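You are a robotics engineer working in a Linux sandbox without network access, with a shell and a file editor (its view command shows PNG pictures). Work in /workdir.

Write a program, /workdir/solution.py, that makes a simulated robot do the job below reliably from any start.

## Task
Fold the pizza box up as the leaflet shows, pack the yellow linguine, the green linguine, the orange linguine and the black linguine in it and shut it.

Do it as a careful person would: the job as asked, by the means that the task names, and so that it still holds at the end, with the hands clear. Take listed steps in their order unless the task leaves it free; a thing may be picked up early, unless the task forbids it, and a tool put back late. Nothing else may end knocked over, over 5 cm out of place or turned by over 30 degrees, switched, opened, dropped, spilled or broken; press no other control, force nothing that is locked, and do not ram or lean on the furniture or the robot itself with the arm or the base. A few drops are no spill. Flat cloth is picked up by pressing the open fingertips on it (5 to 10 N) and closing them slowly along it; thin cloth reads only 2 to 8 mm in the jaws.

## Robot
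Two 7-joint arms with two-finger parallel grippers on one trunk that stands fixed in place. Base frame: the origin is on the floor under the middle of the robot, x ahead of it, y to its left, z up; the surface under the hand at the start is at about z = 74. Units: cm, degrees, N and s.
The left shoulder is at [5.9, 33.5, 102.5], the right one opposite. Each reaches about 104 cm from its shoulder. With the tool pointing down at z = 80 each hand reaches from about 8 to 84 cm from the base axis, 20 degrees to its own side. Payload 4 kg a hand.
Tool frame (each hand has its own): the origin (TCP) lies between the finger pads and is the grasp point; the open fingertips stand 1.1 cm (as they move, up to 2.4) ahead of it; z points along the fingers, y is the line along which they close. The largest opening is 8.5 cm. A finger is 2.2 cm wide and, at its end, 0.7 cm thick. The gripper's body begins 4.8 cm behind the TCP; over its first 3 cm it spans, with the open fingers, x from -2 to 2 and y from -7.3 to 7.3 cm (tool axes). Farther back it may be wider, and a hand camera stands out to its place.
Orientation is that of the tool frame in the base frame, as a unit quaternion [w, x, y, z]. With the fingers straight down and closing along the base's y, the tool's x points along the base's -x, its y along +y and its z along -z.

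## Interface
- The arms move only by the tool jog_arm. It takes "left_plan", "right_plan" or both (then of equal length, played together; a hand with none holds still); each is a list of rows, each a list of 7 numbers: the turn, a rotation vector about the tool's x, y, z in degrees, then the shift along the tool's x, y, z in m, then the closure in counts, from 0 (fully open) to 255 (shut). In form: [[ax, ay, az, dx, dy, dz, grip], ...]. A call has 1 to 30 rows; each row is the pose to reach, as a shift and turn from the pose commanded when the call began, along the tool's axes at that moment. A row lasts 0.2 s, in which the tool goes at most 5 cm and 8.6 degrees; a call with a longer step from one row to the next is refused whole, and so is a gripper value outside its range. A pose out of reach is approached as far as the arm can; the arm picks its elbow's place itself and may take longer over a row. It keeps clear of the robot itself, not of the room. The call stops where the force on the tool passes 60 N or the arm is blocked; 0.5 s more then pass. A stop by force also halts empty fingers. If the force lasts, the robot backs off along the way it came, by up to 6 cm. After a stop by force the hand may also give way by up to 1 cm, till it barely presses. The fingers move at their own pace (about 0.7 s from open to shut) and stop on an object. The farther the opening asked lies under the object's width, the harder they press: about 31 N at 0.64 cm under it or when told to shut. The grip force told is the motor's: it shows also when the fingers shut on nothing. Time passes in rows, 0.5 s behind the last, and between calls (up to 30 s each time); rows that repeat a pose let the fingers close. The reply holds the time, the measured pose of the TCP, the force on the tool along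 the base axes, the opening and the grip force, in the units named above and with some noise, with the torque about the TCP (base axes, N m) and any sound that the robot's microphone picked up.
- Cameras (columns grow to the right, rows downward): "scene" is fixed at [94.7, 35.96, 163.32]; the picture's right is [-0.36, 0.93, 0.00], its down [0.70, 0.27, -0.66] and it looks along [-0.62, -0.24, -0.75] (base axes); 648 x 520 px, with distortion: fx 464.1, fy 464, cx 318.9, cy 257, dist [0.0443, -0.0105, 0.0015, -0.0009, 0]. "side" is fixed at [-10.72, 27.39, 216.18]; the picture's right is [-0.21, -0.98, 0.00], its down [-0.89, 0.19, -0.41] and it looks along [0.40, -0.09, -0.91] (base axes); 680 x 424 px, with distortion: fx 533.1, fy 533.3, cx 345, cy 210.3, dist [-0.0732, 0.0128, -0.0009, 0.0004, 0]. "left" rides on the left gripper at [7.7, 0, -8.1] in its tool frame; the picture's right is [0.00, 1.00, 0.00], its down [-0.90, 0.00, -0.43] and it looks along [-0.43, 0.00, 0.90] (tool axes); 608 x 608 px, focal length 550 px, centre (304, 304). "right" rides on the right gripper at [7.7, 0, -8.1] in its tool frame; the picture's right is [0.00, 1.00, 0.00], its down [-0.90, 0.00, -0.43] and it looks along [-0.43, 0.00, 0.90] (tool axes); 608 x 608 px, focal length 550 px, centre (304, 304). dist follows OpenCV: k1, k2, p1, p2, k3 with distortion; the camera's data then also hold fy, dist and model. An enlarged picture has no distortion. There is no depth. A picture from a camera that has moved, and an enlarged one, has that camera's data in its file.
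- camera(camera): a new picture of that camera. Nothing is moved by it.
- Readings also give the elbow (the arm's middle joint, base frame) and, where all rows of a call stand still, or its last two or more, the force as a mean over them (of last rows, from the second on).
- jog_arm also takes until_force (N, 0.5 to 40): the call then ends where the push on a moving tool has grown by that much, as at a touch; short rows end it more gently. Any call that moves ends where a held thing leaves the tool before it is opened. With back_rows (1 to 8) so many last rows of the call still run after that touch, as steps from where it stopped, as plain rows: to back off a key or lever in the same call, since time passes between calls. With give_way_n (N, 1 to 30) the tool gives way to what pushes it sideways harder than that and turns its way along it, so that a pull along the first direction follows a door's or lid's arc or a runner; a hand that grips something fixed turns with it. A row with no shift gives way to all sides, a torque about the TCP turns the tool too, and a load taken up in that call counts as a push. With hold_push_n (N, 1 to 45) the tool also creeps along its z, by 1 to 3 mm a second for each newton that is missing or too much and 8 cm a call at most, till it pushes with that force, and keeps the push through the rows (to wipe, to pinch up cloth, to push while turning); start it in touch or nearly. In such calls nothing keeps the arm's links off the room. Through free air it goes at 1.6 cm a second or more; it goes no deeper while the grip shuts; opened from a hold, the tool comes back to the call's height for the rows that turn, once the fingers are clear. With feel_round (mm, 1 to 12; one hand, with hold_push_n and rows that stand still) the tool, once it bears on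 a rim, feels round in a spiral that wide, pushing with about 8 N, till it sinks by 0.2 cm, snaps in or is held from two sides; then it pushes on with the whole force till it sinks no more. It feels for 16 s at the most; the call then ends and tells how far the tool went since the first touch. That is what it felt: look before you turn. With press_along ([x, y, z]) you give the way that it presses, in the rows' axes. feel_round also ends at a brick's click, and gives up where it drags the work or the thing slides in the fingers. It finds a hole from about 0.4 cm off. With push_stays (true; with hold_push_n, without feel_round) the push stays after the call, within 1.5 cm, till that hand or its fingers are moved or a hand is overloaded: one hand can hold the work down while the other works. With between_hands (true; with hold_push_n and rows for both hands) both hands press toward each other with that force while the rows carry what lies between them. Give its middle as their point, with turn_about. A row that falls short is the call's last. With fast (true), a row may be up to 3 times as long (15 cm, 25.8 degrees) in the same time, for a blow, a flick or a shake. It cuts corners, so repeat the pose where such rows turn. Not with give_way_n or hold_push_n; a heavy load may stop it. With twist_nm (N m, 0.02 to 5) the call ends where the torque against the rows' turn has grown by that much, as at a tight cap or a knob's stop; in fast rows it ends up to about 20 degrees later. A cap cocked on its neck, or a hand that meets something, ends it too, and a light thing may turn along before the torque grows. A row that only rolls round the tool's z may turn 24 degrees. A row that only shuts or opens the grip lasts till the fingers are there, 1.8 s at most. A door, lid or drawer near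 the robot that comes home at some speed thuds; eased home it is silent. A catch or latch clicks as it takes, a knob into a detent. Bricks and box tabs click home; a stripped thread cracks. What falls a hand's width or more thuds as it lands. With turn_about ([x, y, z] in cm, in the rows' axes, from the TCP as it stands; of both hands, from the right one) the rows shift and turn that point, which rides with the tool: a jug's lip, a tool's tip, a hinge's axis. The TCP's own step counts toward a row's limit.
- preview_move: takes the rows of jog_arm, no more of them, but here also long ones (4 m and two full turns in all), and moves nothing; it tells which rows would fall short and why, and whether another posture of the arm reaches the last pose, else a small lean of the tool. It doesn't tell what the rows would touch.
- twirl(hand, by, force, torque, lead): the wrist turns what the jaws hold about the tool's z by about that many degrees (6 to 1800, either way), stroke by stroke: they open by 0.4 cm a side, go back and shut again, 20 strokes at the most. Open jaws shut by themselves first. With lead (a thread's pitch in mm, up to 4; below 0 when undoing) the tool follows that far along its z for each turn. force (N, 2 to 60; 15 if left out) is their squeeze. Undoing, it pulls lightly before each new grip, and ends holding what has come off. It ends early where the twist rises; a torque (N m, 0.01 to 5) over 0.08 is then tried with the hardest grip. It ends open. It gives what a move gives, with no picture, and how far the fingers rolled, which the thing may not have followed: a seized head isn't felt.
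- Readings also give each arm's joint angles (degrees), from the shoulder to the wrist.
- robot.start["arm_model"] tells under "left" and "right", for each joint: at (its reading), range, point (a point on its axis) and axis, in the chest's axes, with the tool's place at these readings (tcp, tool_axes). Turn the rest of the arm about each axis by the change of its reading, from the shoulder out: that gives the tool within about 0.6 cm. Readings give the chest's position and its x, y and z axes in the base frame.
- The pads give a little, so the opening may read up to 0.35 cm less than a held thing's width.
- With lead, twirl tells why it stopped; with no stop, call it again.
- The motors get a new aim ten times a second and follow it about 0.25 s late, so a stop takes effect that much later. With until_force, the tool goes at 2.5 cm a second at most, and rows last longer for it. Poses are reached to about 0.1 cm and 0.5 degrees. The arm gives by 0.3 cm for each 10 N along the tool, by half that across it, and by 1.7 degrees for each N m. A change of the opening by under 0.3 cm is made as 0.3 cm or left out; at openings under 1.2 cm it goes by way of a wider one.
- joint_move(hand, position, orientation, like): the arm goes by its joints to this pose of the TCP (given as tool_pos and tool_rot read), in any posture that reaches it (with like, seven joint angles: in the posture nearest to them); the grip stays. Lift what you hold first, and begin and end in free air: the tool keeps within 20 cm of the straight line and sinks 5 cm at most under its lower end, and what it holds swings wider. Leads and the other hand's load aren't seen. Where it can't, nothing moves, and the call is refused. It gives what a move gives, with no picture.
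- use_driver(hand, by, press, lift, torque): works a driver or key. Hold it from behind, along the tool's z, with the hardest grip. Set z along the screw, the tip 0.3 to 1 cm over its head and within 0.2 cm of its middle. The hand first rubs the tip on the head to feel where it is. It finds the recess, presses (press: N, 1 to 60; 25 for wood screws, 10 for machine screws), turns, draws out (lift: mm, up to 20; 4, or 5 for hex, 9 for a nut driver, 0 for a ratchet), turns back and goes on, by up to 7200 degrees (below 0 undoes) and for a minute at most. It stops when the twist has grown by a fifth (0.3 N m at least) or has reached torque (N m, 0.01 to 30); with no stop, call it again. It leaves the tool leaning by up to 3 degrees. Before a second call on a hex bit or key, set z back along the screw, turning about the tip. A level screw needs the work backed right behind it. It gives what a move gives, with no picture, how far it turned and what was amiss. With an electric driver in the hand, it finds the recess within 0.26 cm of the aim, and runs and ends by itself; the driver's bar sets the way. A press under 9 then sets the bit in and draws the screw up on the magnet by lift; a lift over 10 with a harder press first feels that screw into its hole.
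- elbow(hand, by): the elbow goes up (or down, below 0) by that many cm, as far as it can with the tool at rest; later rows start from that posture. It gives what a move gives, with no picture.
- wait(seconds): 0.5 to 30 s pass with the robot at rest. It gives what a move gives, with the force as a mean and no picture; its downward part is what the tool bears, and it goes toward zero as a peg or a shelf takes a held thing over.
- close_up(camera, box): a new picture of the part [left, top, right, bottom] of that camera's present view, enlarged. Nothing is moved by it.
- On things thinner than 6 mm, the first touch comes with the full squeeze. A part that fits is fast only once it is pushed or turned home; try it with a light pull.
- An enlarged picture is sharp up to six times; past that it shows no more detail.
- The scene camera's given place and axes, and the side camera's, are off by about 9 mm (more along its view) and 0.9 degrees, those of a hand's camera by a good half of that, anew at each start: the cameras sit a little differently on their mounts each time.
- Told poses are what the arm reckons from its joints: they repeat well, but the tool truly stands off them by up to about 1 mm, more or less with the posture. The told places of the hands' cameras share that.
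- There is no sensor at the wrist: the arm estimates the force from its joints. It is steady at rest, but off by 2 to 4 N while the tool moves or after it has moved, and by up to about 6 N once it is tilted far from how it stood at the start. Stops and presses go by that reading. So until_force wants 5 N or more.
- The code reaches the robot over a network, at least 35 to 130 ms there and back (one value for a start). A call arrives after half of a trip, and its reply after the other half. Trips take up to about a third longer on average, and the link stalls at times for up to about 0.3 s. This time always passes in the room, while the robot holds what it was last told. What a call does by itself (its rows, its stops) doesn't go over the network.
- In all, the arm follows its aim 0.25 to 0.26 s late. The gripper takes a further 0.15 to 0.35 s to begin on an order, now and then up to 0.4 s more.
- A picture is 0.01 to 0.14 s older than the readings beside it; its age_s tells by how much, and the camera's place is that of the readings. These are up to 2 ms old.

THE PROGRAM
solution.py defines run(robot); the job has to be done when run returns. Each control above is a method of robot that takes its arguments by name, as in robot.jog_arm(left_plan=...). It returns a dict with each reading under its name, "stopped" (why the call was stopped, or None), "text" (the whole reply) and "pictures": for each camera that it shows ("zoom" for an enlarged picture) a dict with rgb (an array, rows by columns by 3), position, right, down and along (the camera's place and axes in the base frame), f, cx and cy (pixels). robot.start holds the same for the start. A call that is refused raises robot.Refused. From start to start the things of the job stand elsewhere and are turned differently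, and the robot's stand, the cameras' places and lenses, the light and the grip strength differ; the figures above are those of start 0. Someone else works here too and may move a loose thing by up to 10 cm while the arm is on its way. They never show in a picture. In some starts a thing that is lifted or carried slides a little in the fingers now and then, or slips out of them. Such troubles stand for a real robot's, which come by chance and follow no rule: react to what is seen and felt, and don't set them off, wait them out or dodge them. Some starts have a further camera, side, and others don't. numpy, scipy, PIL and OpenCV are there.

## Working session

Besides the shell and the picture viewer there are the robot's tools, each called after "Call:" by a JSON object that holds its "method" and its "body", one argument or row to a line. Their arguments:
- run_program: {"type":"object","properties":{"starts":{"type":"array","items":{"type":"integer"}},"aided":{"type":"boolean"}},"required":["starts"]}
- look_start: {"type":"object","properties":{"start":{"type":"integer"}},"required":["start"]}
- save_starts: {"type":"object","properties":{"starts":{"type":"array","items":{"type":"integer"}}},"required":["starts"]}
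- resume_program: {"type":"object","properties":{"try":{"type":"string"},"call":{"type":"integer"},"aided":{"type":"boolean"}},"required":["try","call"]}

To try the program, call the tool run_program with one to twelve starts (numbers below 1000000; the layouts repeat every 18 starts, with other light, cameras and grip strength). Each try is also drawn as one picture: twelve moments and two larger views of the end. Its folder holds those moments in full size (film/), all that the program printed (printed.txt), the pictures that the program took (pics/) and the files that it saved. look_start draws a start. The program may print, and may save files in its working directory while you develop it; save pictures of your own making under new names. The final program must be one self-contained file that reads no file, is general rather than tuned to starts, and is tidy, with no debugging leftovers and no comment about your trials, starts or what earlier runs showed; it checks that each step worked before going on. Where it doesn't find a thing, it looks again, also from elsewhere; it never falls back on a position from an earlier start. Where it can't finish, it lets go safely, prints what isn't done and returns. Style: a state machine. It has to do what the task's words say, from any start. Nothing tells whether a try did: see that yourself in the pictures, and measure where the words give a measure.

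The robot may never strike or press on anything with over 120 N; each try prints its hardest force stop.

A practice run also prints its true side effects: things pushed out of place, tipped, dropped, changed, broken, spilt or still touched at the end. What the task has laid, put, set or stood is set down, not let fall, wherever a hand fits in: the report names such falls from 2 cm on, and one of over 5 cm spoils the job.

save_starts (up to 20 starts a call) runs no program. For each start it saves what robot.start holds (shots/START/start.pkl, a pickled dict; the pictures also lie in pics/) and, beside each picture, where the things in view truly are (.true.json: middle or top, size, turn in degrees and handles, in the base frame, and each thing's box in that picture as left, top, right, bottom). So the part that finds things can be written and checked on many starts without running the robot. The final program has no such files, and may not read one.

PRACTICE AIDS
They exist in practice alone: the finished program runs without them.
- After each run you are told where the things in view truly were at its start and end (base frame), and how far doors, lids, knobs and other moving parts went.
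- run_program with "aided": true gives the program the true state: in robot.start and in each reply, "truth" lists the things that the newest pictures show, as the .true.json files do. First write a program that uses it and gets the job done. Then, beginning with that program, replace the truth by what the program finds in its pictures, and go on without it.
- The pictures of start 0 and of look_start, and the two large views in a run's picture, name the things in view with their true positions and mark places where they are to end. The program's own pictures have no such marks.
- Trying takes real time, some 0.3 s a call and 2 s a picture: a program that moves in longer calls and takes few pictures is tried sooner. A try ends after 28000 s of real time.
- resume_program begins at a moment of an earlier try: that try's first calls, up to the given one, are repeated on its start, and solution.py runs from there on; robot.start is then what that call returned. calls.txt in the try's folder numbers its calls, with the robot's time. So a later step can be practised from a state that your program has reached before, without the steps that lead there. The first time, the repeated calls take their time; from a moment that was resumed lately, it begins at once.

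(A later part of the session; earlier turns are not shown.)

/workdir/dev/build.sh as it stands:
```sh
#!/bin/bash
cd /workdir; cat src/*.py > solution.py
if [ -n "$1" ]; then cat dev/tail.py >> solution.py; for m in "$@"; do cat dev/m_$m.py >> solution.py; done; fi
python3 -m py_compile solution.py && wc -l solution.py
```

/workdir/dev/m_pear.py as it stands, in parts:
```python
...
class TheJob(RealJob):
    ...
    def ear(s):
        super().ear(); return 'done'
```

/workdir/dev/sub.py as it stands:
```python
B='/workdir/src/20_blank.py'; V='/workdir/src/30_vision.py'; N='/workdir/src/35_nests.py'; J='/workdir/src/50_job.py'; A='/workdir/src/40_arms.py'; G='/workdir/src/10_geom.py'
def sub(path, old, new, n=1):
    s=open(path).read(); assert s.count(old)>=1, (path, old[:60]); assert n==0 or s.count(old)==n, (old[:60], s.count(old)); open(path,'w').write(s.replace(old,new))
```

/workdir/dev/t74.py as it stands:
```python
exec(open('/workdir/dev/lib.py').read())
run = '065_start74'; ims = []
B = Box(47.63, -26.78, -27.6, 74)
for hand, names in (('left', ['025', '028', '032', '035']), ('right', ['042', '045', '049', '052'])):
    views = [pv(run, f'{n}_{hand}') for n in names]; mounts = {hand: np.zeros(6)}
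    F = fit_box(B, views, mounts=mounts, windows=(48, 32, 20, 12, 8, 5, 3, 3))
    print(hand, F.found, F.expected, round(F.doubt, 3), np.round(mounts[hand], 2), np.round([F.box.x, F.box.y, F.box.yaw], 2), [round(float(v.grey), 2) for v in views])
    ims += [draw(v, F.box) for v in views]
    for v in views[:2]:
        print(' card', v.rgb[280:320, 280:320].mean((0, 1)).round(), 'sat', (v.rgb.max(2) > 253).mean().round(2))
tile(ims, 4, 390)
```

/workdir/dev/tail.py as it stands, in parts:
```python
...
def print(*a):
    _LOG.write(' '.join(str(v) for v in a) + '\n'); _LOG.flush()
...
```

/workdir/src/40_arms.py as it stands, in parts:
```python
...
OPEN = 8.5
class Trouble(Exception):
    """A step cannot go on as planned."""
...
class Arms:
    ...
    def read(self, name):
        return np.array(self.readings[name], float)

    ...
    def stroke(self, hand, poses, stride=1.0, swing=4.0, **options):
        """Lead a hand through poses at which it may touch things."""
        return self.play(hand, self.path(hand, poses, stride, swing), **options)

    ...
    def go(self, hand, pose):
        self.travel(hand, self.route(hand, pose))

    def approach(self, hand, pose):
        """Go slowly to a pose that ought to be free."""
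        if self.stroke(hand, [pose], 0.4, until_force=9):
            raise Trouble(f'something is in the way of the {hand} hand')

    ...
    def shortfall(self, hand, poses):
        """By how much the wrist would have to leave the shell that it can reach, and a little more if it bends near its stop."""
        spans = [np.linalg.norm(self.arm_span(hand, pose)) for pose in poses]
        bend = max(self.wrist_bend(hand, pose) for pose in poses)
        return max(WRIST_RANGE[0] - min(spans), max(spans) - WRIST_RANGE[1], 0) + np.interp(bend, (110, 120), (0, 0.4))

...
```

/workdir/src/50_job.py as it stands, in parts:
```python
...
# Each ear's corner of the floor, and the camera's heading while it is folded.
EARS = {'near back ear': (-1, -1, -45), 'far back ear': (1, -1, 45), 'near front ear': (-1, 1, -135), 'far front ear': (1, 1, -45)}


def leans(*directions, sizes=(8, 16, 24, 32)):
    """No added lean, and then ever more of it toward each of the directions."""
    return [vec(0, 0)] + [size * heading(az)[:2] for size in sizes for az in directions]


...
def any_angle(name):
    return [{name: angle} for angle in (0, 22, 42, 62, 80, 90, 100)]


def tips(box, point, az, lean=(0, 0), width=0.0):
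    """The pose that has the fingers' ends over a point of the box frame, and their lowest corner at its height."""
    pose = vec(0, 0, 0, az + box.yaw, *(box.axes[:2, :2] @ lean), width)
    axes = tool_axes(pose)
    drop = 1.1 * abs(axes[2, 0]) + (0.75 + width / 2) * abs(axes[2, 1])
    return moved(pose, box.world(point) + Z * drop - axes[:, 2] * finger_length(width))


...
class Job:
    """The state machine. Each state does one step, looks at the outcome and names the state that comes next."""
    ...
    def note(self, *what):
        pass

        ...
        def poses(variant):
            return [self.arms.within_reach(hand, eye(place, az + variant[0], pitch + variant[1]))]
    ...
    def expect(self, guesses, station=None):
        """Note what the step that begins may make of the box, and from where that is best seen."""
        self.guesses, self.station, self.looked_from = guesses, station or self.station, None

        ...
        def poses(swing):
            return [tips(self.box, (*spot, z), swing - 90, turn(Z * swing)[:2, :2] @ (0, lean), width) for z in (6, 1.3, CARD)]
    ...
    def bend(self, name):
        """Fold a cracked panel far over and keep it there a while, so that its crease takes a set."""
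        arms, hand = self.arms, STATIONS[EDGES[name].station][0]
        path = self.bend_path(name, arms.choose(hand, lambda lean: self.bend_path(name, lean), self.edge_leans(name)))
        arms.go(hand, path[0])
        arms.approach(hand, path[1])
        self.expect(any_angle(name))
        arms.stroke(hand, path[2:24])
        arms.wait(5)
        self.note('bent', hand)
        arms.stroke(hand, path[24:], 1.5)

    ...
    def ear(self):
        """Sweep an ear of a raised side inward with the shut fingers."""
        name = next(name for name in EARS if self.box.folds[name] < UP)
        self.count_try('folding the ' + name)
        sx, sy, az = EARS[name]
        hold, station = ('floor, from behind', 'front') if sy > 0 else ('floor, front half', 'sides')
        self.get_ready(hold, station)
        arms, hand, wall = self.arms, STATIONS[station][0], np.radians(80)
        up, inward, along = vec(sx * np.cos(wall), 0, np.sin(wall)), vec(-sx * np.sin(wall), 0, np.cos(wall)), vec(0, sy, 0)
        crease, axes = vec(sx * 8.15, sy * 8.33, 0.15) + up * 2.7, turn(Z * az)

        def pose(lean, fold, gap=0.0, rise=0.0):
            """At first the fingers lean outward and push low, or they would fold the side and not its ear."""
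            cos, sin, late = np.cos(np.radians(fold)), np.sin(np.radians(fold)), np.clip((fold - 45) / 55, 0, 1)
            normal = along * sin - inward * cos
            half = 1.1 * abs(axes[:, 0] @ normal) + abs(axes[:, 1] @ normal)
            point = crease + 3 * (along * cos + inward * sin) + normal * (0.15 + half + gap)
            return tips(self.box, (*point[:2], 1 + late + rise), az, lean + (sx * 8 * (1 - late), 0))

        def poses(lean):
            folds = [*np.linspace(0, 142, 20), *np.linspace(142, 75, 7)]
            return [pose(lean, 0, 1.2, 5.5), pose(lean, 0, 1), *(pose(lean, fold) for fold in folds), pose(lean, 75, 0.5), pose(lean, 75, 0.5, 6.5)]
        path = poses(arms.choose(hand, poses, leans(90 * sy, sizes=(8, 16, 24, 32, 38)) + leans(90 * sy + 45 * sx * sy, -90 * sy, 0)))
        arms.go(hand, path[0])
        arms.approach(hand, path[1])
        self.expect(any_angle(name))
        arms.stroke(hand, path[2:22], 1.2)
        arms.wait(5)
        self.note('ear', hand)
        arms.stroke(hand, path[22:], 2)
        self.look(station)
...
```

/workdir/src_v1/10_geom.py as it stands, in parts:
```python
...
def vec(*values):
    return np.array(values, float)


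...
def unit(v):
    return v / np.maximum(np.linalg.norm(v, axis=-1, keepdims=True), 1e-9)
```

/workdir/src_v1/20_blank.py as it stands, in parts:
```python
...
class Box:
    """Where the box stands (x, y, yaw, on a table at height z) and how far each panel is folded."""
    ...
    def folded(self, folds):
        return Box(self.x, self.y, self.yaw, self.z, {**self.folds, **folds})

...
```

View /workdir/m.jpg

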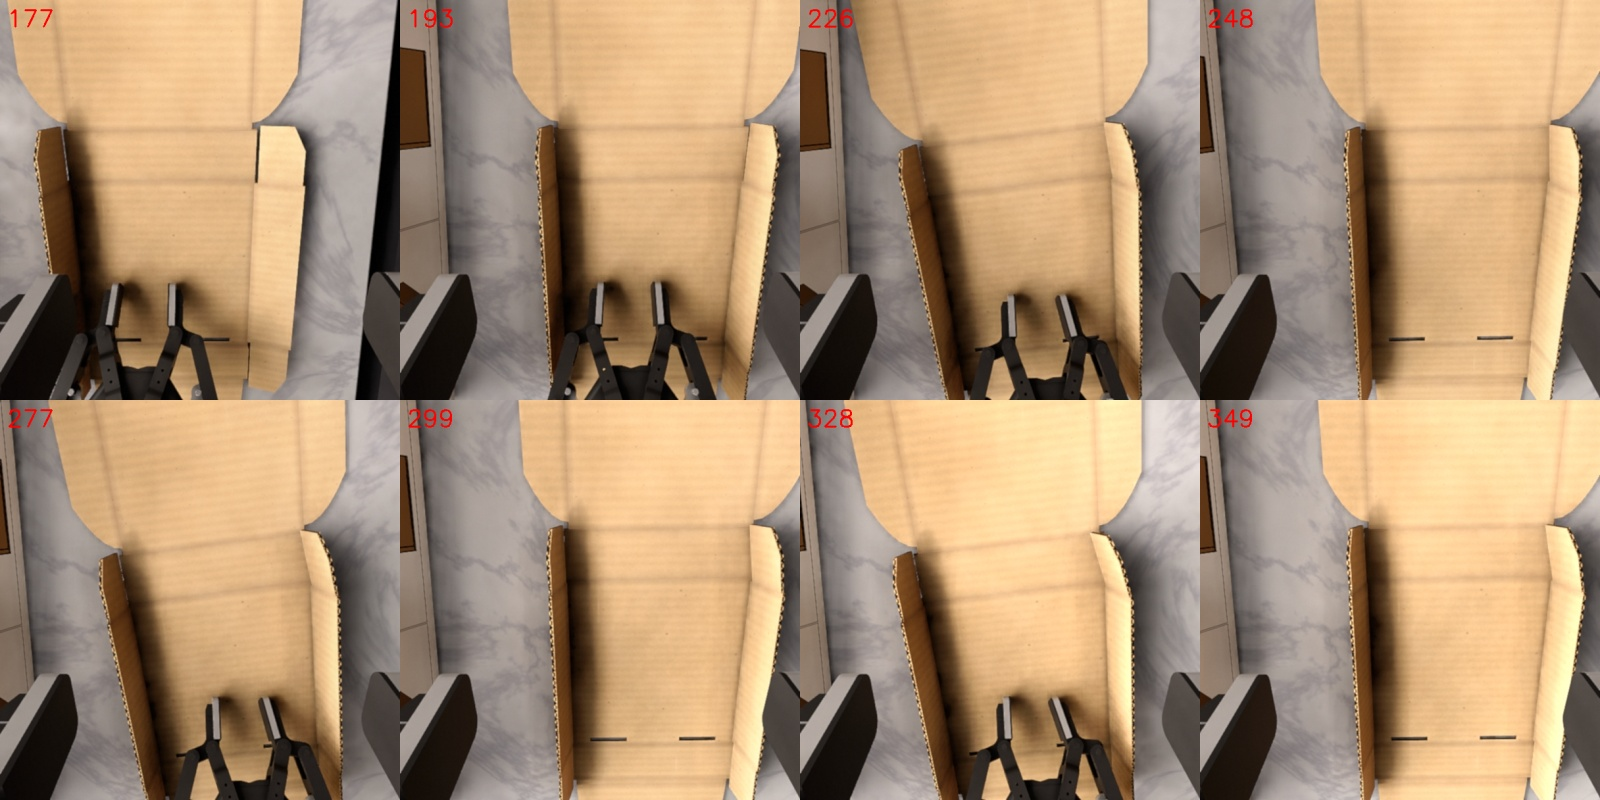

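```bash
cd /workdir; cat > dev/m_pose.py <<'E'
FIRST, LAST = 'done', 'done'
RESUME = dict(folds={'near side': 80, 'far side': 80})
RealJob = TheJob
class TheJob(RealJob):
    def resume(s):
        super().resume(); s.note(f'box {np.round([s.tb.x, s.tb.y, s.tb.yaw], 2)}', 'left', 'right')
E
dev/build.sh real pose
```

```text
1814 solution.py
```

Call:
{"method": "resume_program", "body": {
  "try": "065_start71",
  "call": 183,
  "aided": true
}}

```text
start 71: the program ran to its end; ended at 247 s after 4 calls; force stops 0; side effects: pizza box is still touched; picture: runs/072_start71/film.png
truly, at the start (base frame, cm): pizza box middle [39.8, -17.9, 74.1], turned 170.0 degrees; linguine middle [28.1, 17.8, 76.5], turned -114.0 degrees; pizza box inside top [39.8, -18.1, 74.3], turned 170.0 degrees; linguine middle [24.6, 9.9, 76.5], turned -44.0 degrees; linguine middle [36.5, 14.0, 76.5], turned 26.0 degrees; linguine middle [33.0, 6.2, 76.5], turned 96.0 degrees; pizza box leaflet middle [65.7, -29.6, 87.3], turned -98.0 degrees; pizza box left side middle [50.0, -19.7, 74.1], turned to 0.0 degrees (shut 90.0, open 0.0); pizza box left back ear middle [48.1, -30.3, 74.1], turned to 0.0 degrees (shut 90.0, open 0.0); thumb nut middle [58.5, 25.0, 77.3], turned 90.0 degrees; thumb nut middle [58.5, 31.0, 77.3], turned 90.0 degrees; pizza box back wall middle [37.9, -28.6, 74.1], turned to -0.0 degrees (shut 90.0, open 0.0); press spindle middle [65.5, 28.0, 78.2], turned 90.0 degrees; press piston middle [50.5, 32.5, 75.4], turned 90.0 degrees; pizza box left front ear middle [51.8, -8.8, 74.1], turned to -0.0 degrees (shut 90.0, open 0.0); pizza box left lid wing middle [45.3, -40.6, 74.1], turned to 0.0 degrees (shut 90.0, open 0.0)
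truly, at the end (base frame, cm): pizza box middle [38.2, -22.3, 74.1], turned 178.0 degrees; linguine middle [28.1, 17.8, 76.5], turned -114.0 degrees; pizza box inside top [38.2, -22.5, 74.3], turned 178.0 degrees; linguine middle [24.6, 9.9, 76.5], turned -44.0 degrees; linguine middle [36.5, 14.0, 76.5], turned 26.0 degrees; linguine middle [33.0, 6.2, 76.5], turned 96.0 degrees; pizza box right back ear middle [29.2, -32.7, 76.2], turned to -1.3 degrees (shut 90.0, open 0.0); pizza box front wall middle [38.6, -11.5, 74.2], turned to 0.1 degrees (shut 90.0, open 0.0); pizza box left side middle [46.8, -22.6, 76.3], turned to 78.4 degrees (shut 90.0, open 0.0); pizza box right side middle [29.7, -22.0, 76.3], turned to 78.7 degrees (shut 90.0, open 0.0); pizza box wall top middle [38.7, -9.0, 74.2], turned to -0.0 degrees (shut 90.0, open 0.0); pizza box right lid wing middle [28.1, -43.3, 74.2], turned to 0.0 degrees (shut 90.0, open 0.0); pizza box left front ear middle [47.3, -11.6, 76.2], turned to -1.2 degrees (shut 90.0, open 0.0); pizza box right front ear middle [30.0, -11.0, 76.2], turned to -1.3 degrees (shut 90.0, open 0.0); pizza box back wall middle [37.8, -33.1, 74.1], turned to 0.1 degrees (shut 90.0, open 0.0); pizza box inner wall middle [38.8, -6.6, 74.2], turned to -0.0 degrees (shut 90.0, open 0.0)
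truly, parts that move: pizza box left side turns from 90 (shut) to 0 (open) degrees: 0 at the start, 0 to 78.5 on the way, 78.4 at the end; pizza box left back ear turns from 90 (shut) to 0 (open) degrees: 0 at the start, -1.2 to 0 on the way, -1.2 at the end; pizza box back wall turns from 90 (shut) to 0 (open) degrees: -0 at the start, -0 to 0.1 on the way, 0.1 at the end; pizza box left front ear turns from 90 (shut) to 0 (open) degrees: -0 at the start, -1.2 to -0 on the way, -1.2 at the end; pizza box left lid wing turns from 90 (shut) to 0 (open) degrees: 0 at the start, 0 to 0 on the way, 0 at the end; pizza box front wall turns from 90 (shut) to 0 (open) degrees: 0.1 at the start, 0.1 to 0.1 on the way, 0.1 at the end; pizza box right side turns from 90 (shut) to 0 (open) degrees: 78.7 at the start, 78.7 to 78.7 on the way, 78.7 at the end; pizza box wall top turns from 90 (shut) to 0 (open) degrees: -0 at the start, -0 to -0 on the way, -0 at the end
```

```bash
cd /workdir; cat runs/072_start71/log.txt | cut -c1-200
```

```text
resume [ 38.4 -18.4  76.5 -93.    2.2  45.7   4.6] [ 26.8 -33.1  77.6 -47.4   7.9  -0.2   0. ]
box [ 38.24 -22.34  -2.22] #4 t=247 FS=80 NS=80 |l [-0.0,2.4,1.0] F[-4,7,25] w4.55 f5 |r [-11.3,-11.2,1.2] F[1,-2,1] w0.0 f22
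end #4 t=247 FS=80 NS=80
```

```bash
cd /workdir; for R in runs/058_* runs/059_* runs/064_*; do n=${R##*start}; echo "L$((n%18)) $(grep '^== ear' $R/log.txt | head -1 | cut -d'[' -f2)"; done | sort -V | tr '\n' ';'; echo
PYTHONPATH=dev python3 - <<'E'
from sub import *
sub(J, "path = poses(arms.choose(hand, poses, leans(90 * sy, sizes=(8, 16, 24, 32, 38)) + leans(90 * sy + 45 * sx * sy, -90 * sy, 0)))",
       "path = poses(arms.choose(hand, poses, [vec(sx * out, sy * along) for out in (8, 3) for along in (0, 8, 16, 24, 32, 38, 44, 50)]))")
sub(J, "az, lean + (sx * 8 * (1 - late), 0))", "az, lean * (1 - late, 1))")
E
cat > dev/t_ear.py <<'E'
import glob
for f in sorted(glob.glob('/workdir/src/*.py')): exec(open(f).read())
class FA(Arms):
    def __init__(s): s.shoulder = {'left': vec(5.9, 33.5, 102.5), 'right': vec(5.9, -33.5, 102.5)}; s.aim = {'left': None, 'right': None}
    def choose(s, hand, make, variants):
        short = [s.shortfall(hand, make(v)) for v in variants]; k = np.argsort(short, kind='stable')[0]
        print(f'{variants[k][0]:3.0f},{variants[k][1]:3.0f}:{short[k]:.1f}', end=' '); raise Trouble()
J = Job.__new__(Job); J.arms = FA(); J.tries = Counter(); J.get_ready = lambda *a: None
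for done, xs in (({}, (35, 36, 37, 38, 39, 40, 42, 44, 46)), ({'near back ear': 80}, (35, 44, 52)), ({'near back ear': 80, 'far back ear': 80}, (35, 44, 52)), ({'near back ear': 80, 'far back ear': 80, 'near front ear': 80}, (35, 44, 48, 52))):
  print(xs)
  for y in (0, -5, -10, -14, -18, -22, -26, -30):
    print(f'{y:4}', end='  ')
    for x in xs:
        J.box = Box(x, y, 0, 74).folded({'near side': 80, 'far side': 80, **done}); J.tries.clear()
        try: J.ear()
        except Trouble: pass
    print()
E
python3 dev/t_ear.py
```

```text
L0  38.4 -13.8  -0. ];L1  48.5 -19.1  -0.6];L2  45.4 -25.4  -0.6];L3  48.7 -17.7  -0.7];L4  40.4 -23.4   0. ];L4  42.3 -23.7   1.4];L5  49.6 -23.   -0.9];L6  45.3 -13.9  -1.3];L7  40.8 -15.2  -0.8];L8  45.7 -13.7  -0.6];L9  44.9 -22.8  -1. ];L9  45.  -23.4  -0.7];L10  44.5 -22.3   3.1];L11  41.3 -21.8  -1.1];L12  47.1 -20.3   1.8];L13  40.1 -21.8   2.2];L13  40.3 -21.6   2.2];L14  41.  -20.7   1.9];L15  43.7 -23.8   3.4];L16  45.8 -24.4  -0.1];L17  36.7 -27.7   1.8];
(35, 36, 37, 38, 39, 40, 42, 44, 46)
   0   -8,  0:0.0  -8,  0:0.0  -8,  0:0.0  -8,  0:0.0  -8,  0:0.0  -8,  0:0.0  -8,  0:0.0  -8,  0:0.0  -8,  0:0.0 
  -5   -3,  0:1.2  -3,  0:0.5  -3,  0:0.0  -3,  0:0.0  -3,  0:0.0  -8,  0:0.0  -8,  0:0.0  -8,  0:0.0  -8,  0:0.0 
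 -10   -3,  0:4.4  -3,  0:3.6  -3,  0:2.8  -3,  0:2.0  -3,  0:1.2  -3,  0:0.4  -3,  0:0.0  -8,  0:0.0  -8,  0:0.0 
 -14   -3,-50:1.7  -3,-50:1.0  -3,-50:0.3  -3,-50:0.0  -3,-50:0.0  -3,-44:0.0  -8,-44:0.0  -8,-38:0.0  -8,  0:0.0 
 -18   -3,-50:0.0  -8,-50:0.0  -8,-50:0.0  -8,-50:0.0  -8,-44:0.0  -8,-44:0.0  -8,-38:0.0  -8,-32:0.0  -8,-24:0.0 
 -22   -8,-44:0.0  -8,-44:0.0  -8,-38:0.0  -8,-38:0.0  -8,-38:0.0  -8,-38:0.0  -8,-32:0.0  -8,-24:0.0  -8,-16:0.0 
 -26   -8,-38:0.0  -8,-32:0.0  -8,-32:0.0  -8,-32:0.0  -8,-32:0.0  -8,-24:0.0  -8,-24:0.0  -8,-16:0.0  -8, -8:0.0 
 -30   -8,-32:0.0  -8,-24:0.0  -8,-24:0.0  -8,-24:0.0  -8,-24:0.0  -8,-24:0.0  -8,-16:0.0  -8, -8:0.0  -8,  0:0.0 
(35, 44, 52)
   0    8,  0:0.0   8,  0:0.0   8,  0:0.0 
  -5    8,  0:0.0   8,  0:0.0   8,  0:0.0 
 -10    8,  0:0.0   8,  0:0.0   8,  0:0.0 
 -14    8,  0:0.0   8,  0:0.0   8,  0:0.0 
 -18    8,  0:0.0   8,  0:0.0   8,  0:0.0 
 -22    8,  0:0.0   8,  0:0.0   8,  0:0.0 
 -26    8,  0:0.0   8,  0:0.0   8,  0:0.0 
 -30    8,  0:0.0   8,  0:0.0   8,  0:0.0 
(35, 44, 52)
   0   -8,  0:0.0  -8,  0:0.0  -8,  0:0.0 
  -5   -8,  0:0.0  -8,  0:0.0  -8,  0:0.0 
 -10   -8,  0:0.0  -8,  0:0.0  -8,  0:0.0 
 -14   -8,  0:0.0  -8,  0:0.0  -8,  0:0.0 
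 -18   -8,  0:0.0  -8,  0:0.0  -8,  0:0.0 
 -22   -8,  0:0.0  -8,  0:0.0  -8,  0:0.0 
 -26   -8,  0:0.0  -8,  0:0.0  -8,  0:0.0 
 -30   -8,  0:0.0  -8,  0:0.0  -8,  0:0.0 
(35, 44, 48, 52)
   0    8,  0:0.0   8,  0:0.0   8,  0:0.0   8,  0:0.0 
  -5    8,  0:0.0   8,  0:0.0   8,  0:0.0   8,  0:0.0 
 -10    8,  0:0.0   8,  0:0.0   8,  0:0.0   8,  0:0.0 
 -14    8,  0:0.0   8,  0:0.0   8,  0:0.0   8,  8:0.0 
 -18    8,  0:0.0   8,  0:0.0   8,  8:0.0   8, 16:0.0 
 -22    8,  0:0.0   8,  0:0.0   8, 16:0.0   8, 24:0.0 
 -26    8,  0:0.0   8,  8:0.0   8, 16:0.0   8, 32:0.0 
 -30    8,  0:0.0   8, 16:0.0   8, 24:0.0   8, 38:0.0 
```

```bash
cd /workdir; PYTHONPATH=dev python3 - <<'E'
from sub import *
s = open(J).read()
a = s.index("        def pose(lean, fold, gap=0.0, rise=0.0):"); b = s.index("        arms.go(hand, path[0])\n        arms.approach(hand, path[1])\n        self.expect(any_angle(name))\n        arms.stroke(hand, path[2:22], 1.2)")
s = s[:a] + '''        def pose(variant, fold, gap=0.0, rise=0.0):
            """At first the fingers lean outward and push low, or they would fold the side and not its ear."""
            out, lengthwise, width = variant
            cos, sin, late = np.cos(np.radians(fold)), np.sin(np.radians(fold)), np.clip((fold - 45) / 55, 0, 1)
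            normal = along * sin - inward * cos
            half = 1.1 * abs(axes[:, 0] @ normal) + abs(axes[:, 1] @ normal)
            width *= 1 - late / 2
            point = crease + 3 * (along * cos + inward * sin) + normal * (0.15 + half + gap)
            point -= unit(vec(sx, sy, 0)) * (width / 2 + min(width, 0.6) * (1 - late))
            return tips(self.box, (*point[:2], 1 + late + rise), az, (sx * out * (1 - late), sy * lengthwise), width)

        def poses(variant):
            arc = [pose(variant, fold) for fold in (*np.linspace(0, 142, 20), *np.linspace(142, 75, 7))]
            return [pose(variant, 0, 1.2, 5.5), pose(variant, 0, 1), *arc, pose(variant, 75, 0.5), pose(variant, 75, 0.5, 6.5)]
        path = poses(arms.choose(hand, poses, EAR_VARIANTS))
''' + s[b:]
open(J, 'w').write(s)
sub(J, '''        """Sweep an ear of a raised side inward with the shut fingers."""''', '''        """Sweep an ear of a raised side inward with the fingertips."""''')
sub(J, "'far front ear': (1, 1, -45)}\n", """'far front ear': (1, 1, -45)}
# The ways to reach an ear, best first: the wrist's lean outward and lengthwise, and the opening (the outer finger pushes).
EAR_VARIANTS = [(8, lean, 0) for lean in (0, 8, 16, 24, 32, 38)] + [(8, 0, OPEN), (8, 44, 0), (3, 0, OPEN), (8, 50, 0), (3, 50, 0)]
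""")
E
sed -i 's/{variants\[k\]\[1\]:3.0f}:/{variants[k][1]:3.0f},{variants[k][2]:.0f}:/' dev/t_ear.py; python3 dev/t_ear.py | head -9; grep -n -A6 '^== ear' runs/064_start54/log.txt | head -24 | cut -c1-150
```

```text
(35, 36, 37, 38, 39, 40, 42, 44, 46)
   0    8,  0,0:0.0   8,  0,0:0.0   8,  0,0:0.0   8,  0,0:0.0   8,  0,0:0.0   8,  0,0:0.0   8,  0,0:0.0   8,  0,0:0.0   8,  0,0:0.0 
  -5    8,  0,8:0.0   8,  0,8:0.0   8,  0,8:0.0   8,  0,8:0.0   8,  0,8:0.0   8,  0,0:0.0   8,  0,0:0.0   8,  0,0:0.0   8,  0,0:0.0 
 -10    3,  0,8:0.0   3,  0,8:0.0   3,  0,8:0.0   8,  0,8:0.0   8,  0,8:0.0   8,  0,8:0.0   8,  0,8:0.0   8,  0,0:0.0   8,  0,0:0.0 
 -14    3, 50,0:1.7   3, 50,0:1.0   3, 50,0:0.3   3,  0,8:0.0   3,  0,8:0.0   3,  0,8:0.0   8,  0,8:0.0   8, 38,0:0.0   8,  0,0:0.0 
 -18    3, 50,0:0.0   8, 50,0:0.0   8, 50,0:0.0   8, 50,0:0.0   8, 44,0:0.0   8, 44,0:0.0   8, 38,0:0.0   8, 32,0:0.0   8, 24,0:0.0 
 -22    8, 44,0:0.0   8, 44,0:0.0   8, 38,0:0.0   8, 38,0:0.0   8, 38,0:0.0   8, 38,0:0.0   8, 32,0:0.0   8, 24,0:0.0   8, 16,0:0.0 
 -26    8, 38,0:0.0   8, 32,0:0.0   8, 32,0:0.0   8, 32,0:0.0   8, 32,0:0.0   8, 24,0:0.0   8, 24,0:0.0   8, 16,0:0.0   8,  8,0:0.0 
 -30    8, 32,0:0.0   8, 24,0:0.0   8, 24,0:0.0   8, 24,0:0.0   8, 24,0:0.0   8, 24,0:0.0   8, 16,0:0.0   8,  8,0:0.0   8,  0,0:0.0 
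27:== ear #185 [ 38.4 -13.8  -0. ]
28-hold floor, front half #193 t=248  |l [0.1,2.5,1.0] F[-3,6,25] w4.59 f5
29-look sides v31 267/281 d0.023 mv0.1 [] e 0.02 -0.15 0.1  #202 t=252 
30-ear #207 t=269 NS=95 NBE=50 BW=-3 L=3 |r [-6.4,-7.6,2.1] F[-7,-18,-2] w0.0 f17
31-look sides v33 244/273 d0.023 mv3.2 [] ERR 0.02 -0.14 0.2 NBE 0/27 #217 t=278 NS=80 NBE=27
32:== ear #217 [ 40.3 -11.4  -0.5]
33-ear #222 t=295 NS=78 NBE=136 |r [-5.6,-6.9,2.2] F[2,-2,-2] w0.0 f15
34-look sides v35 291/303 d0.019 mv0.2 [NS=77 NBE=79] e 0.04 -0.16 0.0  #230 t=302 NBE=79
35:== ear #230 [ 40.2 -11.5  -0.7]
36-ear #235 t=321 FS=75 FBE=142 |r [5.8,-6.8,2.0] F[2,-1,0] w0.0 f17
37-look sides v37 315/330 d0.017 mv0.2 [FS=75 FBE=83] e 0.02 -0.12 -0.1  #243 t=330 FBE=83
38:== ear #243 [ 40.1 -11.6  -0.8]
39-hold floor, from behind #253 t=348  |r [0.0,-3.0,0.7] F[2,-4,40] w8.6 f1
40-look front v39 297/309 d0.019 mv0.6 [] e -0.03 0.14 0.1  #261 t=353 
41-ear #266 t=369 NFE=142 |l [-5.8,6.7,2.1] F[1,1,1] w0.0 f16
42-look front v41 315/324 d0.018 mv0.0 [NFE=84] e -0.00 0.12 -0.1  #274 t=377 NFE=83
43:== ear #274 [ 39.6 -11.2  -0.5]
44-ear #279 t=394 FFE=141 |l [5.8,6.9,2.0] F[0,0,1] w0.0 f15
45-look front v43 330/338 d0.017 mv0.0 [FFE=83] e -0.03 0.15 -0.2  #287 t=401 FFE=82
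46-== inner_wall #287 [ 39.6 -11.2  -0.5]
47-cracked -0.08 [0. 0.] #292 t=415 WT=12 IW=60 |l [0.1,11.4,3.8] F[0,2,1] w6.73 f2 |r [0.5,-3.3,0.6] F[0,-4,42] w8.64 f1
48-look front v45 335/339 d0.017 mv0.1 [IW=23] e -0.04 0.04 -0.1  #300 t=422 IW=26
49-inner #304 t=439 WT=14 IW=155 |l [0.1,10.8,1.0] F[0,2,5] w0.0 f17
```

```bash
cd /workdir; dev/build.sh real pear
```

```text
1834 solution.py
```

Call:
{"method": "resume_program", "body": {
  "try": "064_start54",
  "call": 185,
  "aided": true
}}

```text
start 54: the program ran to its end; ended at 282 s after 55 calls; force stops 0; side effects: pizza box is still touched; picture: runs/073_start54/film.png
truly, at the start (base frame, cm): pizza box middle [38.1, -6.5, 74.1], turned -167.0 degrees; linguine middle [44.1, 33.6, 76.5], turned 148.0 degrees; pizza box inside top [38.1, -6.7, 74.3], turned -167.0 degrees; linguine middle [36.8, 38.1, 76.5], turned -142.0 degrees; linguine middle [39.2, 25.7, 76.5], turned -72.0 degrees; linguine middle [31.9, 30.3, 76.5], turned -2.0 degrees; pizza box left side middle [48.1, -4.2, 74.1], turned to 0.0 degrees (shut 90.0, open 0.0); pizza box left front ear middle [45.6, 6.5, 74.1], turned to -0.0 degrees (shut 90.0, open 0.0); pizza box front wall middle [35.6, 4.0, 74.1], turned to -0.0 degrees (shut 90.0, open 0.0); pizza box wall top middle [35.0, 6.4, 74.1], turned to -0.0 degrees (shut 90.0, open 0.0); pizza box left back ear middle [50.5, -14.7, 74.1], turned to 0.0 degrees (shut 90.0, open 0.0); pizza box inner wall middle [34.5, 8.8, 74.1], turned to 0.0 degrees (shut 90.0, open 0.0); pizza box back wall middle [40.5, -17.1, 74.1], turned to -0.0 degrees (shut 90.0, open 0.0); pizza box leaflet middle [69.1, -15.1, 87.3], turned -92.0 degrees; pizza box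 right side middle [28.0, -8.9, 74.1], turned to 0.0 degrees (shut 90.0, open 0.0); pizza box right front ear middle [25.5, 1.9, 74.1], turned to -0.0 degrees (shut 90.0, open 0.0)
truly, at the end (base frame, cm): pizza box middle [38.4, -13.7, 74.1], turned -180.0 degrees; linguine middle [44.1, 33.6, 76.5], turned 148.0 degrees; pizza box inside top [38.4, -13.9, 74.3], turned -180.0 degrees; linguine middle [36.8, 38.1, 76.5], turned -142.0 degrees; linguine middle [39.2, 25.7, 76.5], turned -72.0 degrees; linguine middle [31.9, 30.3, 76.5], turned -2.0 degrees; pizza box front wall middle [38.4, -2.9, 74.2], turned to 0.1 degrees (shut 90.0, open 0.0); pizza box left side middle [47.0, -13.7, 76.3], turned to 78.5 degrees (shut 90.0, open 0.0); pizza box wall top middle [38.4, -0.4, 74.2], turned to -0.0 degrees (shut 90.0, open 0.0); pizza box right side middle [29.7, -13.7, 76.2], turned to 75.4 degrees (shut 90.0, open 0.0); pizza box left front ear middle [47.0, -2.7, 76.2], turned to -1.3 degrees (shut 90.0, open 0.0); pizza box right front ear middle [29.7, -2.7, 76.2], turned to -0.9 degrees (shut 90.0, open 0.0); pizza box inner wall middle [38.4, 2.1, 74.2], turned to -0.0 degrees (shut 90.0, open 0.0); pizza box right back ear middle [32.1, -22.3, 76.8], turned to 83.6 degrees (shut 90.0, open 0.0); pizza box back wall middle [38.4, -24.5, 74.1], turned to 0.1 degrees (shut 90.0, open 0.0); pizza box left back ear middle [47.0, -24.5, 76.2], turned to -1.3 degrees (shut 90.0, open 0.0)
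truly, parts that move: pizza box left side turns from 90 (shut) to 0 (open) degrees: 0 at the start, 0 to 135.2 on the way, 78.5 at the end; pizza box left front ear turns from 90 (shut) to 0 (open) degrees: -0 at the start, -1.8 to 0.1 on the way, -1.3 at the end; pizza box front wall turns from 90 (shut) to 0 (open) degrees: -0 at the start, -0 to 0.2 on the way, 0.1 at the end; pizza box wall top turns from 90 (shut) to 0 (open) degrees: -0 at the start, -0 to -0 on the way, -0 at the end; pizza box left back ear turns from 90 (shut) to 0 (open) degrees: 0 at the start, -1.8 to 0.1 on the way, -1.3 at the end; pizza box inner wall turns from 90 (shut) to 0 (open) degrees: 0 at the start, 0 to 0 on the way, -0 at the end; pizza box back wall turns from 90 (shut) to 0 (open) degrees: -0 at the start, -0.1 to 0.1 on the way, 0.1 at the end; pizza box right side turns from 90 (shut) to 0 (open) degrees: 0 at the start, 0 to 136.7 on the way, 75.4 at the end
```

```bash
cd /workdir; cat runs/073_start54/log.txt | cut -c1-200
```

```text
resume [ 37.  -10.8  76.5 -90.    0.2  46.4   4.4] [ 34.3 -24.   97.  -90.2   0.    7.5   8.5]
== ear #4 [ 38.3 -13.6  -0.2]
hold floor, front half #12 t=248 FS=78 NS=79 |l [0.1,2.4,1.0] F[-4,8,25] w4.62 f5
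chose [3. 0. 8.]
row 1 box [ 38.4 -13.6   0. ] #26 t=258 NBE=3 |r [-6.3,-8.1,1.3] F[1,-1,-1] w8.53 f0
row 3 box [ 38.4 -13.6   0. ] #28 t=259 NS=84 NBE=13 |r [-5.3,-8.2,1.2] F[0,-1,-1] w8.53 f0
row 5 box [ 38.4 -13.7   0.2] #30 t=260 NS=86 NBE=26 |r [-4.3,-8.0,1.2] F[-2,-2,0] w8.53 f0
row 7 box [ 38.4 -13.7   0.2] #32 t=262 NBE=38 |r [-3.8,-8.0,1.3] F[0,-1,-1] w7.96 f0
row 9 box [ 38.4 -13.7   0. ] #34 t=263 NBE=45 |r [-3.8,-8.2,1.4] F[0,-2,-3] w6.77 f1
row 11 box [ 38.4 -13.7   0. ] #36 t=264 NBE=63 |r [-3.7,-8.2,1.7] F[0,-2,-2] w5.68 f0
row 13 box [ 38.4 -13.7   0. ] #38 t=265 NS=84 NBE=84 |r [-3.8,-7.9,2.0] F[-2,-1,-3] w4.52 f1
row 15 box [ 38.4 -13.7   0. ] #40 t=266 NBE=108 |r [-3.7,-7.1,2.0] F[1,-3,-1] w4.25 f0
row 17 box [ 38.4 -13.7   0. ] #42 t=267 NS=80 NBE=128 |r [-3.9,-6.1,2.0] F[2,-2,0] w4.25 f0
row 19 box [ 38.4 -13.7   0. ] #44 t=268 NS=77 NBE=143 |r [-4.1,-5.3,2.0] F[0,-2,0] w4.25 f1
ear #45 t=274  |r [-4.1,-5.3,2.0] F[1,-2,0] w4.25 f1
end #55 t=282 FS=78 NS=75 NBE=84
```

```bash
cd /workdir; dev/build.sh real pear; echo "EAR_VARIANTS = [(3, 50, 0)] * 9" >> solution.py
```

```text
1834 solution.py
```

Call:
{"method": "resume_program", "body": {
  "try": "065_start71",
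  "call": 164,
  "aided": true
}}

```text
start 71: the program ran to its end; ended at 276 s after 55 calls; force stops 0; side effects: pizza box is still touched; picture: runs/074_start71/film.png
truly, at the start (base frame, cm): pizza box middle [39.8, -17.9, 74.1], turned 170.0 degrees; linguine middle [28.1, 17.8, 76.5], turned -114.0 degrees; pizza box inside top [39.8, -18.1, 74.3], turned 170.0 degrees; linguine middle [24.6, 9.9, 76.5], turned -44.0 degrees; linguine middle [36.5, 14.0, 76.5], turned 26.0 degrees; linguine middle [33.0, 6.2, 76.5], turned 96.0 degrees; pizza box leaflet middle [65.7, -29.6, 87.3], turned -98.0 degrees; pizza box left side middle [50.0, -19.7, 74.1], turned to 0.0 degrees (shut 90.0, open 0.0); pizza box left back ear middle [48.1, -30.3, 74.1], turned to 0.0 degrees (shut 90.0, open 0.0); thumb nut middle [58.5, 25.0, 77.3], turned 90.0 degrees; thumb nut middle [58.5, 31.0, 77.3], turned 90.0 degrees; pizza box back wall middle [37.9, -28.6, 74.1], turned to -0.0 degrees (shut 90.0, open 0.0); press spindle middle [65.5, 28.0, 78.2], turned 90.0 degrees; press piston middle [50.5, 32.5, 75.4], turned 90.0 degrees; pizza box left front ear middle [51.8, -8.8, 74.1], turned to -0.0 degrees (shut 90.0, open 0.0); pizza box left lid wing middle [45.3, -40.6, 74.1], turned to 0.0 degrees (shut 90.0, open 0.0)
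truly, at the end (base frame, cm): pizza box middle [38.3, -22.4, 74.1], turned 178.0 degrees; linguine middle [28.1, 17.8, 76.5], turned -114.0 degrees; pizza box inside top [38.3, -22.6, 74.3], turned 178.0 degrees; linguine middle [24.6, 9.9, 76.5], turned -44.0 degrees; linguine middle [36.5, 14.0, 76.5], turned 26.0 degrees; linguine middle [33.0, 6.2, 76.5], turned 96.0 degrees; pizza box front wall middle [38.7, -11.6, 74.2], turned to 0.1 degrees (shut 90.0, open 0.0); pizza box left side middle [46.8, -22.7, 76.3], turned to 78.4 degrees (shut 90.0, open 0.0); pizza box wall top middle [38.8, -9.1, 74.2], turned to -0.0 degrees (shut 90.0, open 0.0); pizza box right side middle [29.5, -22.0, 76.2], turned to 72.6 degrees (shut 90.0, open 0.0); pizza box left front ear middle [47.3, -11.7, 76.2], turned to -1.1 degrees (shut 90.0, open 0.0); pizza box right front ear middle [29.8, -11.0, 76.2], turned to -1.2 degrees (shut 90.0, open 0.0); pizza box inner wall middle [38.9, -6.6, 74.2], turned to -0.0 degrees (shut 90.0, open 0.0); pizza box right back ear middle [31.4, -30.9, 76.9], turned to 78.6 degrees (shut 90.0, open 0.0); pizza box back wall middle [37.9, -33.2, 74.1], turned to 0.1 degrees (shut 90.0, open 0.0); pizza box left back ear middle [46.5, -33.5, 76.2], turned to -1.2 degrees (shut 90.0, open 0.0)
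truly, parts that move: pizza box left side turns from 90 (shut) to 0 (open) degrees: 0 at the start, 0 to 78.5 on the way, 78.4 at the end; pizza box left back ear turns from 90 (shut) to 0 (open) degrees: 0 at the start, -1.2 to 0 on the way, -1.2 at the end; pizza box back wall turns from 90 (shut) to 0 (open) degrees: -0 at the start, -0 to 0.1 on the way, 0.1 at the end; pizza box left front ear turns from 90 (shut) to 0 (open) degrees: -0 at the start, -1.2 to -0 on the way, -1.1 at the end; pizza box left lid wing turns from 90 (shut) to 0 (open) degrees: 0 at the start, 0 to 0 on the way, 0 at the end; pizza box front wall turns from 90 (shut) to 0 (open) degrees: 0.1 at the start, 0.1 to 0.1 on the way, 0.1 at the end; pizza box right side turns from 90 (shut) to 0 (open) degrees: 78.7 at the start, 72.6 to 82.3 on the way, 72.6 at the end; pizza box wall top turns from 90 (shut) to 0 (open) degrees: -0 at the start, -0 to -0 on the way, -0 at the end
```

```bash
cd /workdir; cat runs/074_start71/log.txt | cut -c1-200; cat dev/t_looks.py; cat dev/t_expo2.py
```

```text
resume [ 40.2 -19.6  76.5 -93.1   2.5  46.4   4.4] [ 41.5 -32.8  96.9 -92.6   0.3   7.5   8.5]
== ear #4 [ 38.2 -22.3  -2.2]
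hold floor, front half #12 t=236 FS=78 NS=79 |l [0.0,2.5,1.0] F[-4,8,25] w4.55 f5
chose [ 3 50  0]
row 1 box [ 38.2 -22.3  -2.2] #26 t=250 NBE=5 |r [-9.9,-11.4,2.0] F[-4,-4,3] w0.0 f17
row 3 box [ 38.2 -22.3  -2.2] #28 t=251 NBE=17 |r [-9.0,-11.6,2.1] F[-5,-3,2] w0.0 f16
row 5 box [ 38.2 -22.3  -2.3] #30 t=252 NS=82 NBE=30 |r [-7.9,-11.4,2.0] F[-5,-4,2] w0.0 f16
row 7 box [ 38.2 -22.3  -2.3] #32 t=253 NBE=42 |r [-7.1,-11.1,2.2] F[-5,-5,1] w0.0 f16
row 9 box [ 38.2 -22.3  -2.3] #34 t=254 NBE=51 |r [-6.5,-10.8,2.4] F[-6,-4,2] w0.0 f17
row 11 box [ 38.2 -22.3  -2.3] #36 t=255 NBE=64 |r [-6.0,-10.3,2.7] F[-4,-5,2] w0.0 f17
row 13 box [ 38.2 -22.3  -2.2] #38 t=257 NBE=84 |r [-5.6,-9.5,3.0] F[-5,-5,1] w0.0 f16
row 15 box [ 38.2 -22.3  -2.2] #40 t=258 NBE=101 |r [-5.4,-8.6,3.0] F[-4,-5,2] w0.0 f16
row 17 box [ 38.2 -22.3  -2.2] #42 t=259 NS=78 NBE=119 |r [-5.5,-7.6,3.1] F[-3,-5,3] w0.0 f17
row 19 box [ 38.2 -22.4  -2.4] #44 t=260 NS=74 NBE=136 |r [-5.8,-6.7,3.0] F[-3,-4,3] w0.0 f17
ear #45 t=266  |r [-5.8,-6.7,3.0] F[-3,-4,3] w0.0 f16
end #55 t=276 FS=78 NS=73 NBE=79
exec(open('/workdir/dev/lib.py').read())
def load(run):
    D = pickle.load(open(f'/workdir/runs/{run}/looks.pkl', 'rb'))
    for d in D: d['pic']['rgb'] = cv2.imdecode(d['pic']['rgb'], 1)
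    return D
def mk(d): return View(d['pic'], d['hand'], d['mount'], d['w'])
if __name__ == '__main__':
    D = load(sys.argv[1]); idx = eval(sys.argv[2]) if len(sys.argv) > 2 else range(len(D)); ims = []
    for i in idx:
        d = D[i]; im = draw(mk(d), Box(*d['true'])) if len(sys.argv) > 4 else np.ascontiguousarray(d['pic']['rgb'][:, :, ::-1])
        cv2.putText(im, f"{i} {d['tag']} {d['hand'][0]}", (5, 25), 0, 0.9, (0, 255, 255), 2); ims.append(im)
    tile(ims, 4, int(sys.argv[3]) if len(sys.argv) > 3 else 390)
import glob, cv2, numpy as np
R = {}
for st in range(100, 180):
    for hand in ('left', 'right'):
        im = cv2.imread(f'/workdir/shots/{st}/pics/000_{hand}.png')[:400:3, ::3].astype(float)
        R[st, hand] = (np.percentile(im.mean(2), 75), (im[..., 2] > 253).mean())
ims = []
for hand in ('left', 'right'):
    o = sorted((v, k[0]) for k, v in R.items() if k[1] == hand)
    print(hand, 'p75 quantiles', np.round(np.percentile([v[0][0] for v in o], [0, 5, 25, 50, 75, 90, 95, 100])))
    hi = sorted(o, key=lambda v: -v[0][1])[:6]
    print('  most saturated', [(s, round(v[1], 2)) for v, s in hi], 'darkest', [(s, round(v[0])) for v, s in o[:3]])
    for v, s in hi[:5] + o[:2]:
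        im = cv2.resize(cv2.imread(f'/workdir/shots/{s}/pics/000_{hand}.png'), (220, 220), interpolation=cv2.INTER_AREA); cv2.putText(im, f'{s}{hand[0]}', (3, 215), 0, 0.6, (0, 0, 255), 2); ims.append(im)
cv2.imwrite('/workdir/m.jpg', np.vstack([np.hstack(ims[:7]), np.hstack(ims[7:])]))
```

```bash
cd /workdir; python3 dev/t74.py; cat dev/t_fit.py; cat dev/t_expo.py | head -30
```

```text
left 375 466 0.017 [ 0.39  0.09  0.3  -0.37 -0.54 -0.83] [ 47.85 -26.55 -27.28] [-0.01, 0.01, 0.01, 0.0]
 card [145. 150. 148.] sat 0.0
 card [162. 140. 104.] sat 0.0
right 253 645 0.023 [ 0.14 -0.27  0.08 -0.29  0.05 -0.18] [ 47.37 -26.53 -27.2 ] [0.11, 0.18, 0.2, 0.18]
 card [255. 255. 204.] sat 0.63
 card [255. 255. 207.] sat 0.73
import sys; sys.path.insert(0, '/workdir/dev'); from t_looks import *
def any_angle(name): return [{name: a} for a in (0, 22, 42, 62, 80, 90, 100)]
short = lambda n: ''.join(w[0] for w in n.split()).upper() + 'g' * ('wing' in n)
def cases(run):
    D = load(run); out = []
    for i, d in enumerate(D):
        if 'n' not in d: continue
        T = Box(*d['true']); P = Box(*d['prior']); g = d.get('guesses')
        if d['tag'] == 'shut': T = T.folded({'back wall': 90, 'lid': 92}); P = P.folded({'back wall': 40})
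        if g is None:
            ch = [n for n in NAMES if abs(T.folds[n] - P.folds[n]) > 10]; g = any_angle(ch[0]) if len(ch) == 1 else [{n: T.folds[n] for n in ch}, {}]
        out.append((i, d['tag'], T, P, g, D[i - d['n'] + 1:i + 1]))
    return out
def one(a):
    i, tag, T, P, g, ds = a; t0 = time.time(); V = [mk(d) for d in ds]
    F = read(P, V, g) if 'read' in globals() else best_fit(P, V, g); B = F.box; e = T.local(B.origin)
    bad = [f'{short(n)} {B.folds[n]:.0f}/{T.folds[n]:.0f}' for n in NAMES if abs(B.folds[n] - T.folds[n]) > (1.5 if 'wing' in n and T.folds[n] > 60 else 4)]
    at = vec(0, {'r': -23 if 'lid' in tag or 'back' in tag else -4, 'l': 8}[ds[0]['hand'][0]], 0); e = T.local(B.world(at)) - at
    flag = bad or F.share < 0.7 or F.doubt > 0.04 or max(abs(e[0]), abs(e[1]), abs(B.yaw - T.yaw) / 3) > 0.3
    return flag, f"{i} {tag[:6]} {F.found}/{F.expected} d{F.doubt:.3f} e {e[0]:.2f} {e[1]:.2f} {B.yaw - T.yaw:.1f} mv {P.gap(T):.1f} {' '.join(bad)}", F.found / F.expected, F.doubt, time.time() - t0
if __name__ == '__main__':
    from multiprocessing import Pool
    for run in sys.argv[1:]:
        with Pool(2) as p: R = p.map(one, cases(run))
        print('##', run, len(R), 'frac min/med', np.round(np.percentile([r[2] for r in R], (0, 50)), 2), 'doubt', np.round(np.percentile([r[3] for r in R], (50, 100)), 3), 't', round(max(r[4] for r in R), 1))
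        for r in R:
            if r[0]: print('  ', r[1])
import glob, cv2, numpy as np, re, sys
seen = set(); rows = []
for r in sorted(glob.glob('/workdir/runs/0[4-9][0-9]_start*')):
    st = int(r.split('start')[1])
    if st in seen: continue
    o = []
    for hand in ('left', 'right'):
        fs = sorted(glob.glob(f'{r}/pics/*_{hand}.png'), key=lambda f: int(f.split('/')[-1].split('_')[0]))
        if len(fs) < 7: break
        vals = []
        for f in [fs[0]] + fs[3:7]:
            im = cv2.imread(f)[:400:4, ::4].astype(float); vals.append((np.median(im[..., 2]), (im[..., 2] > 253).mean()))
        o.append(f'{vals[0][0]:.0f}>{np.median([v[0] for v in vals[1:]]):.0f}({np.mean([v[1] for v in vals[1:]]):.1f})'.replace('(0.0)', ''))
    else:
        seen.add(st); rows.append(f'{st}:' + '/'.join(o))
print('  '.join(rows))
```

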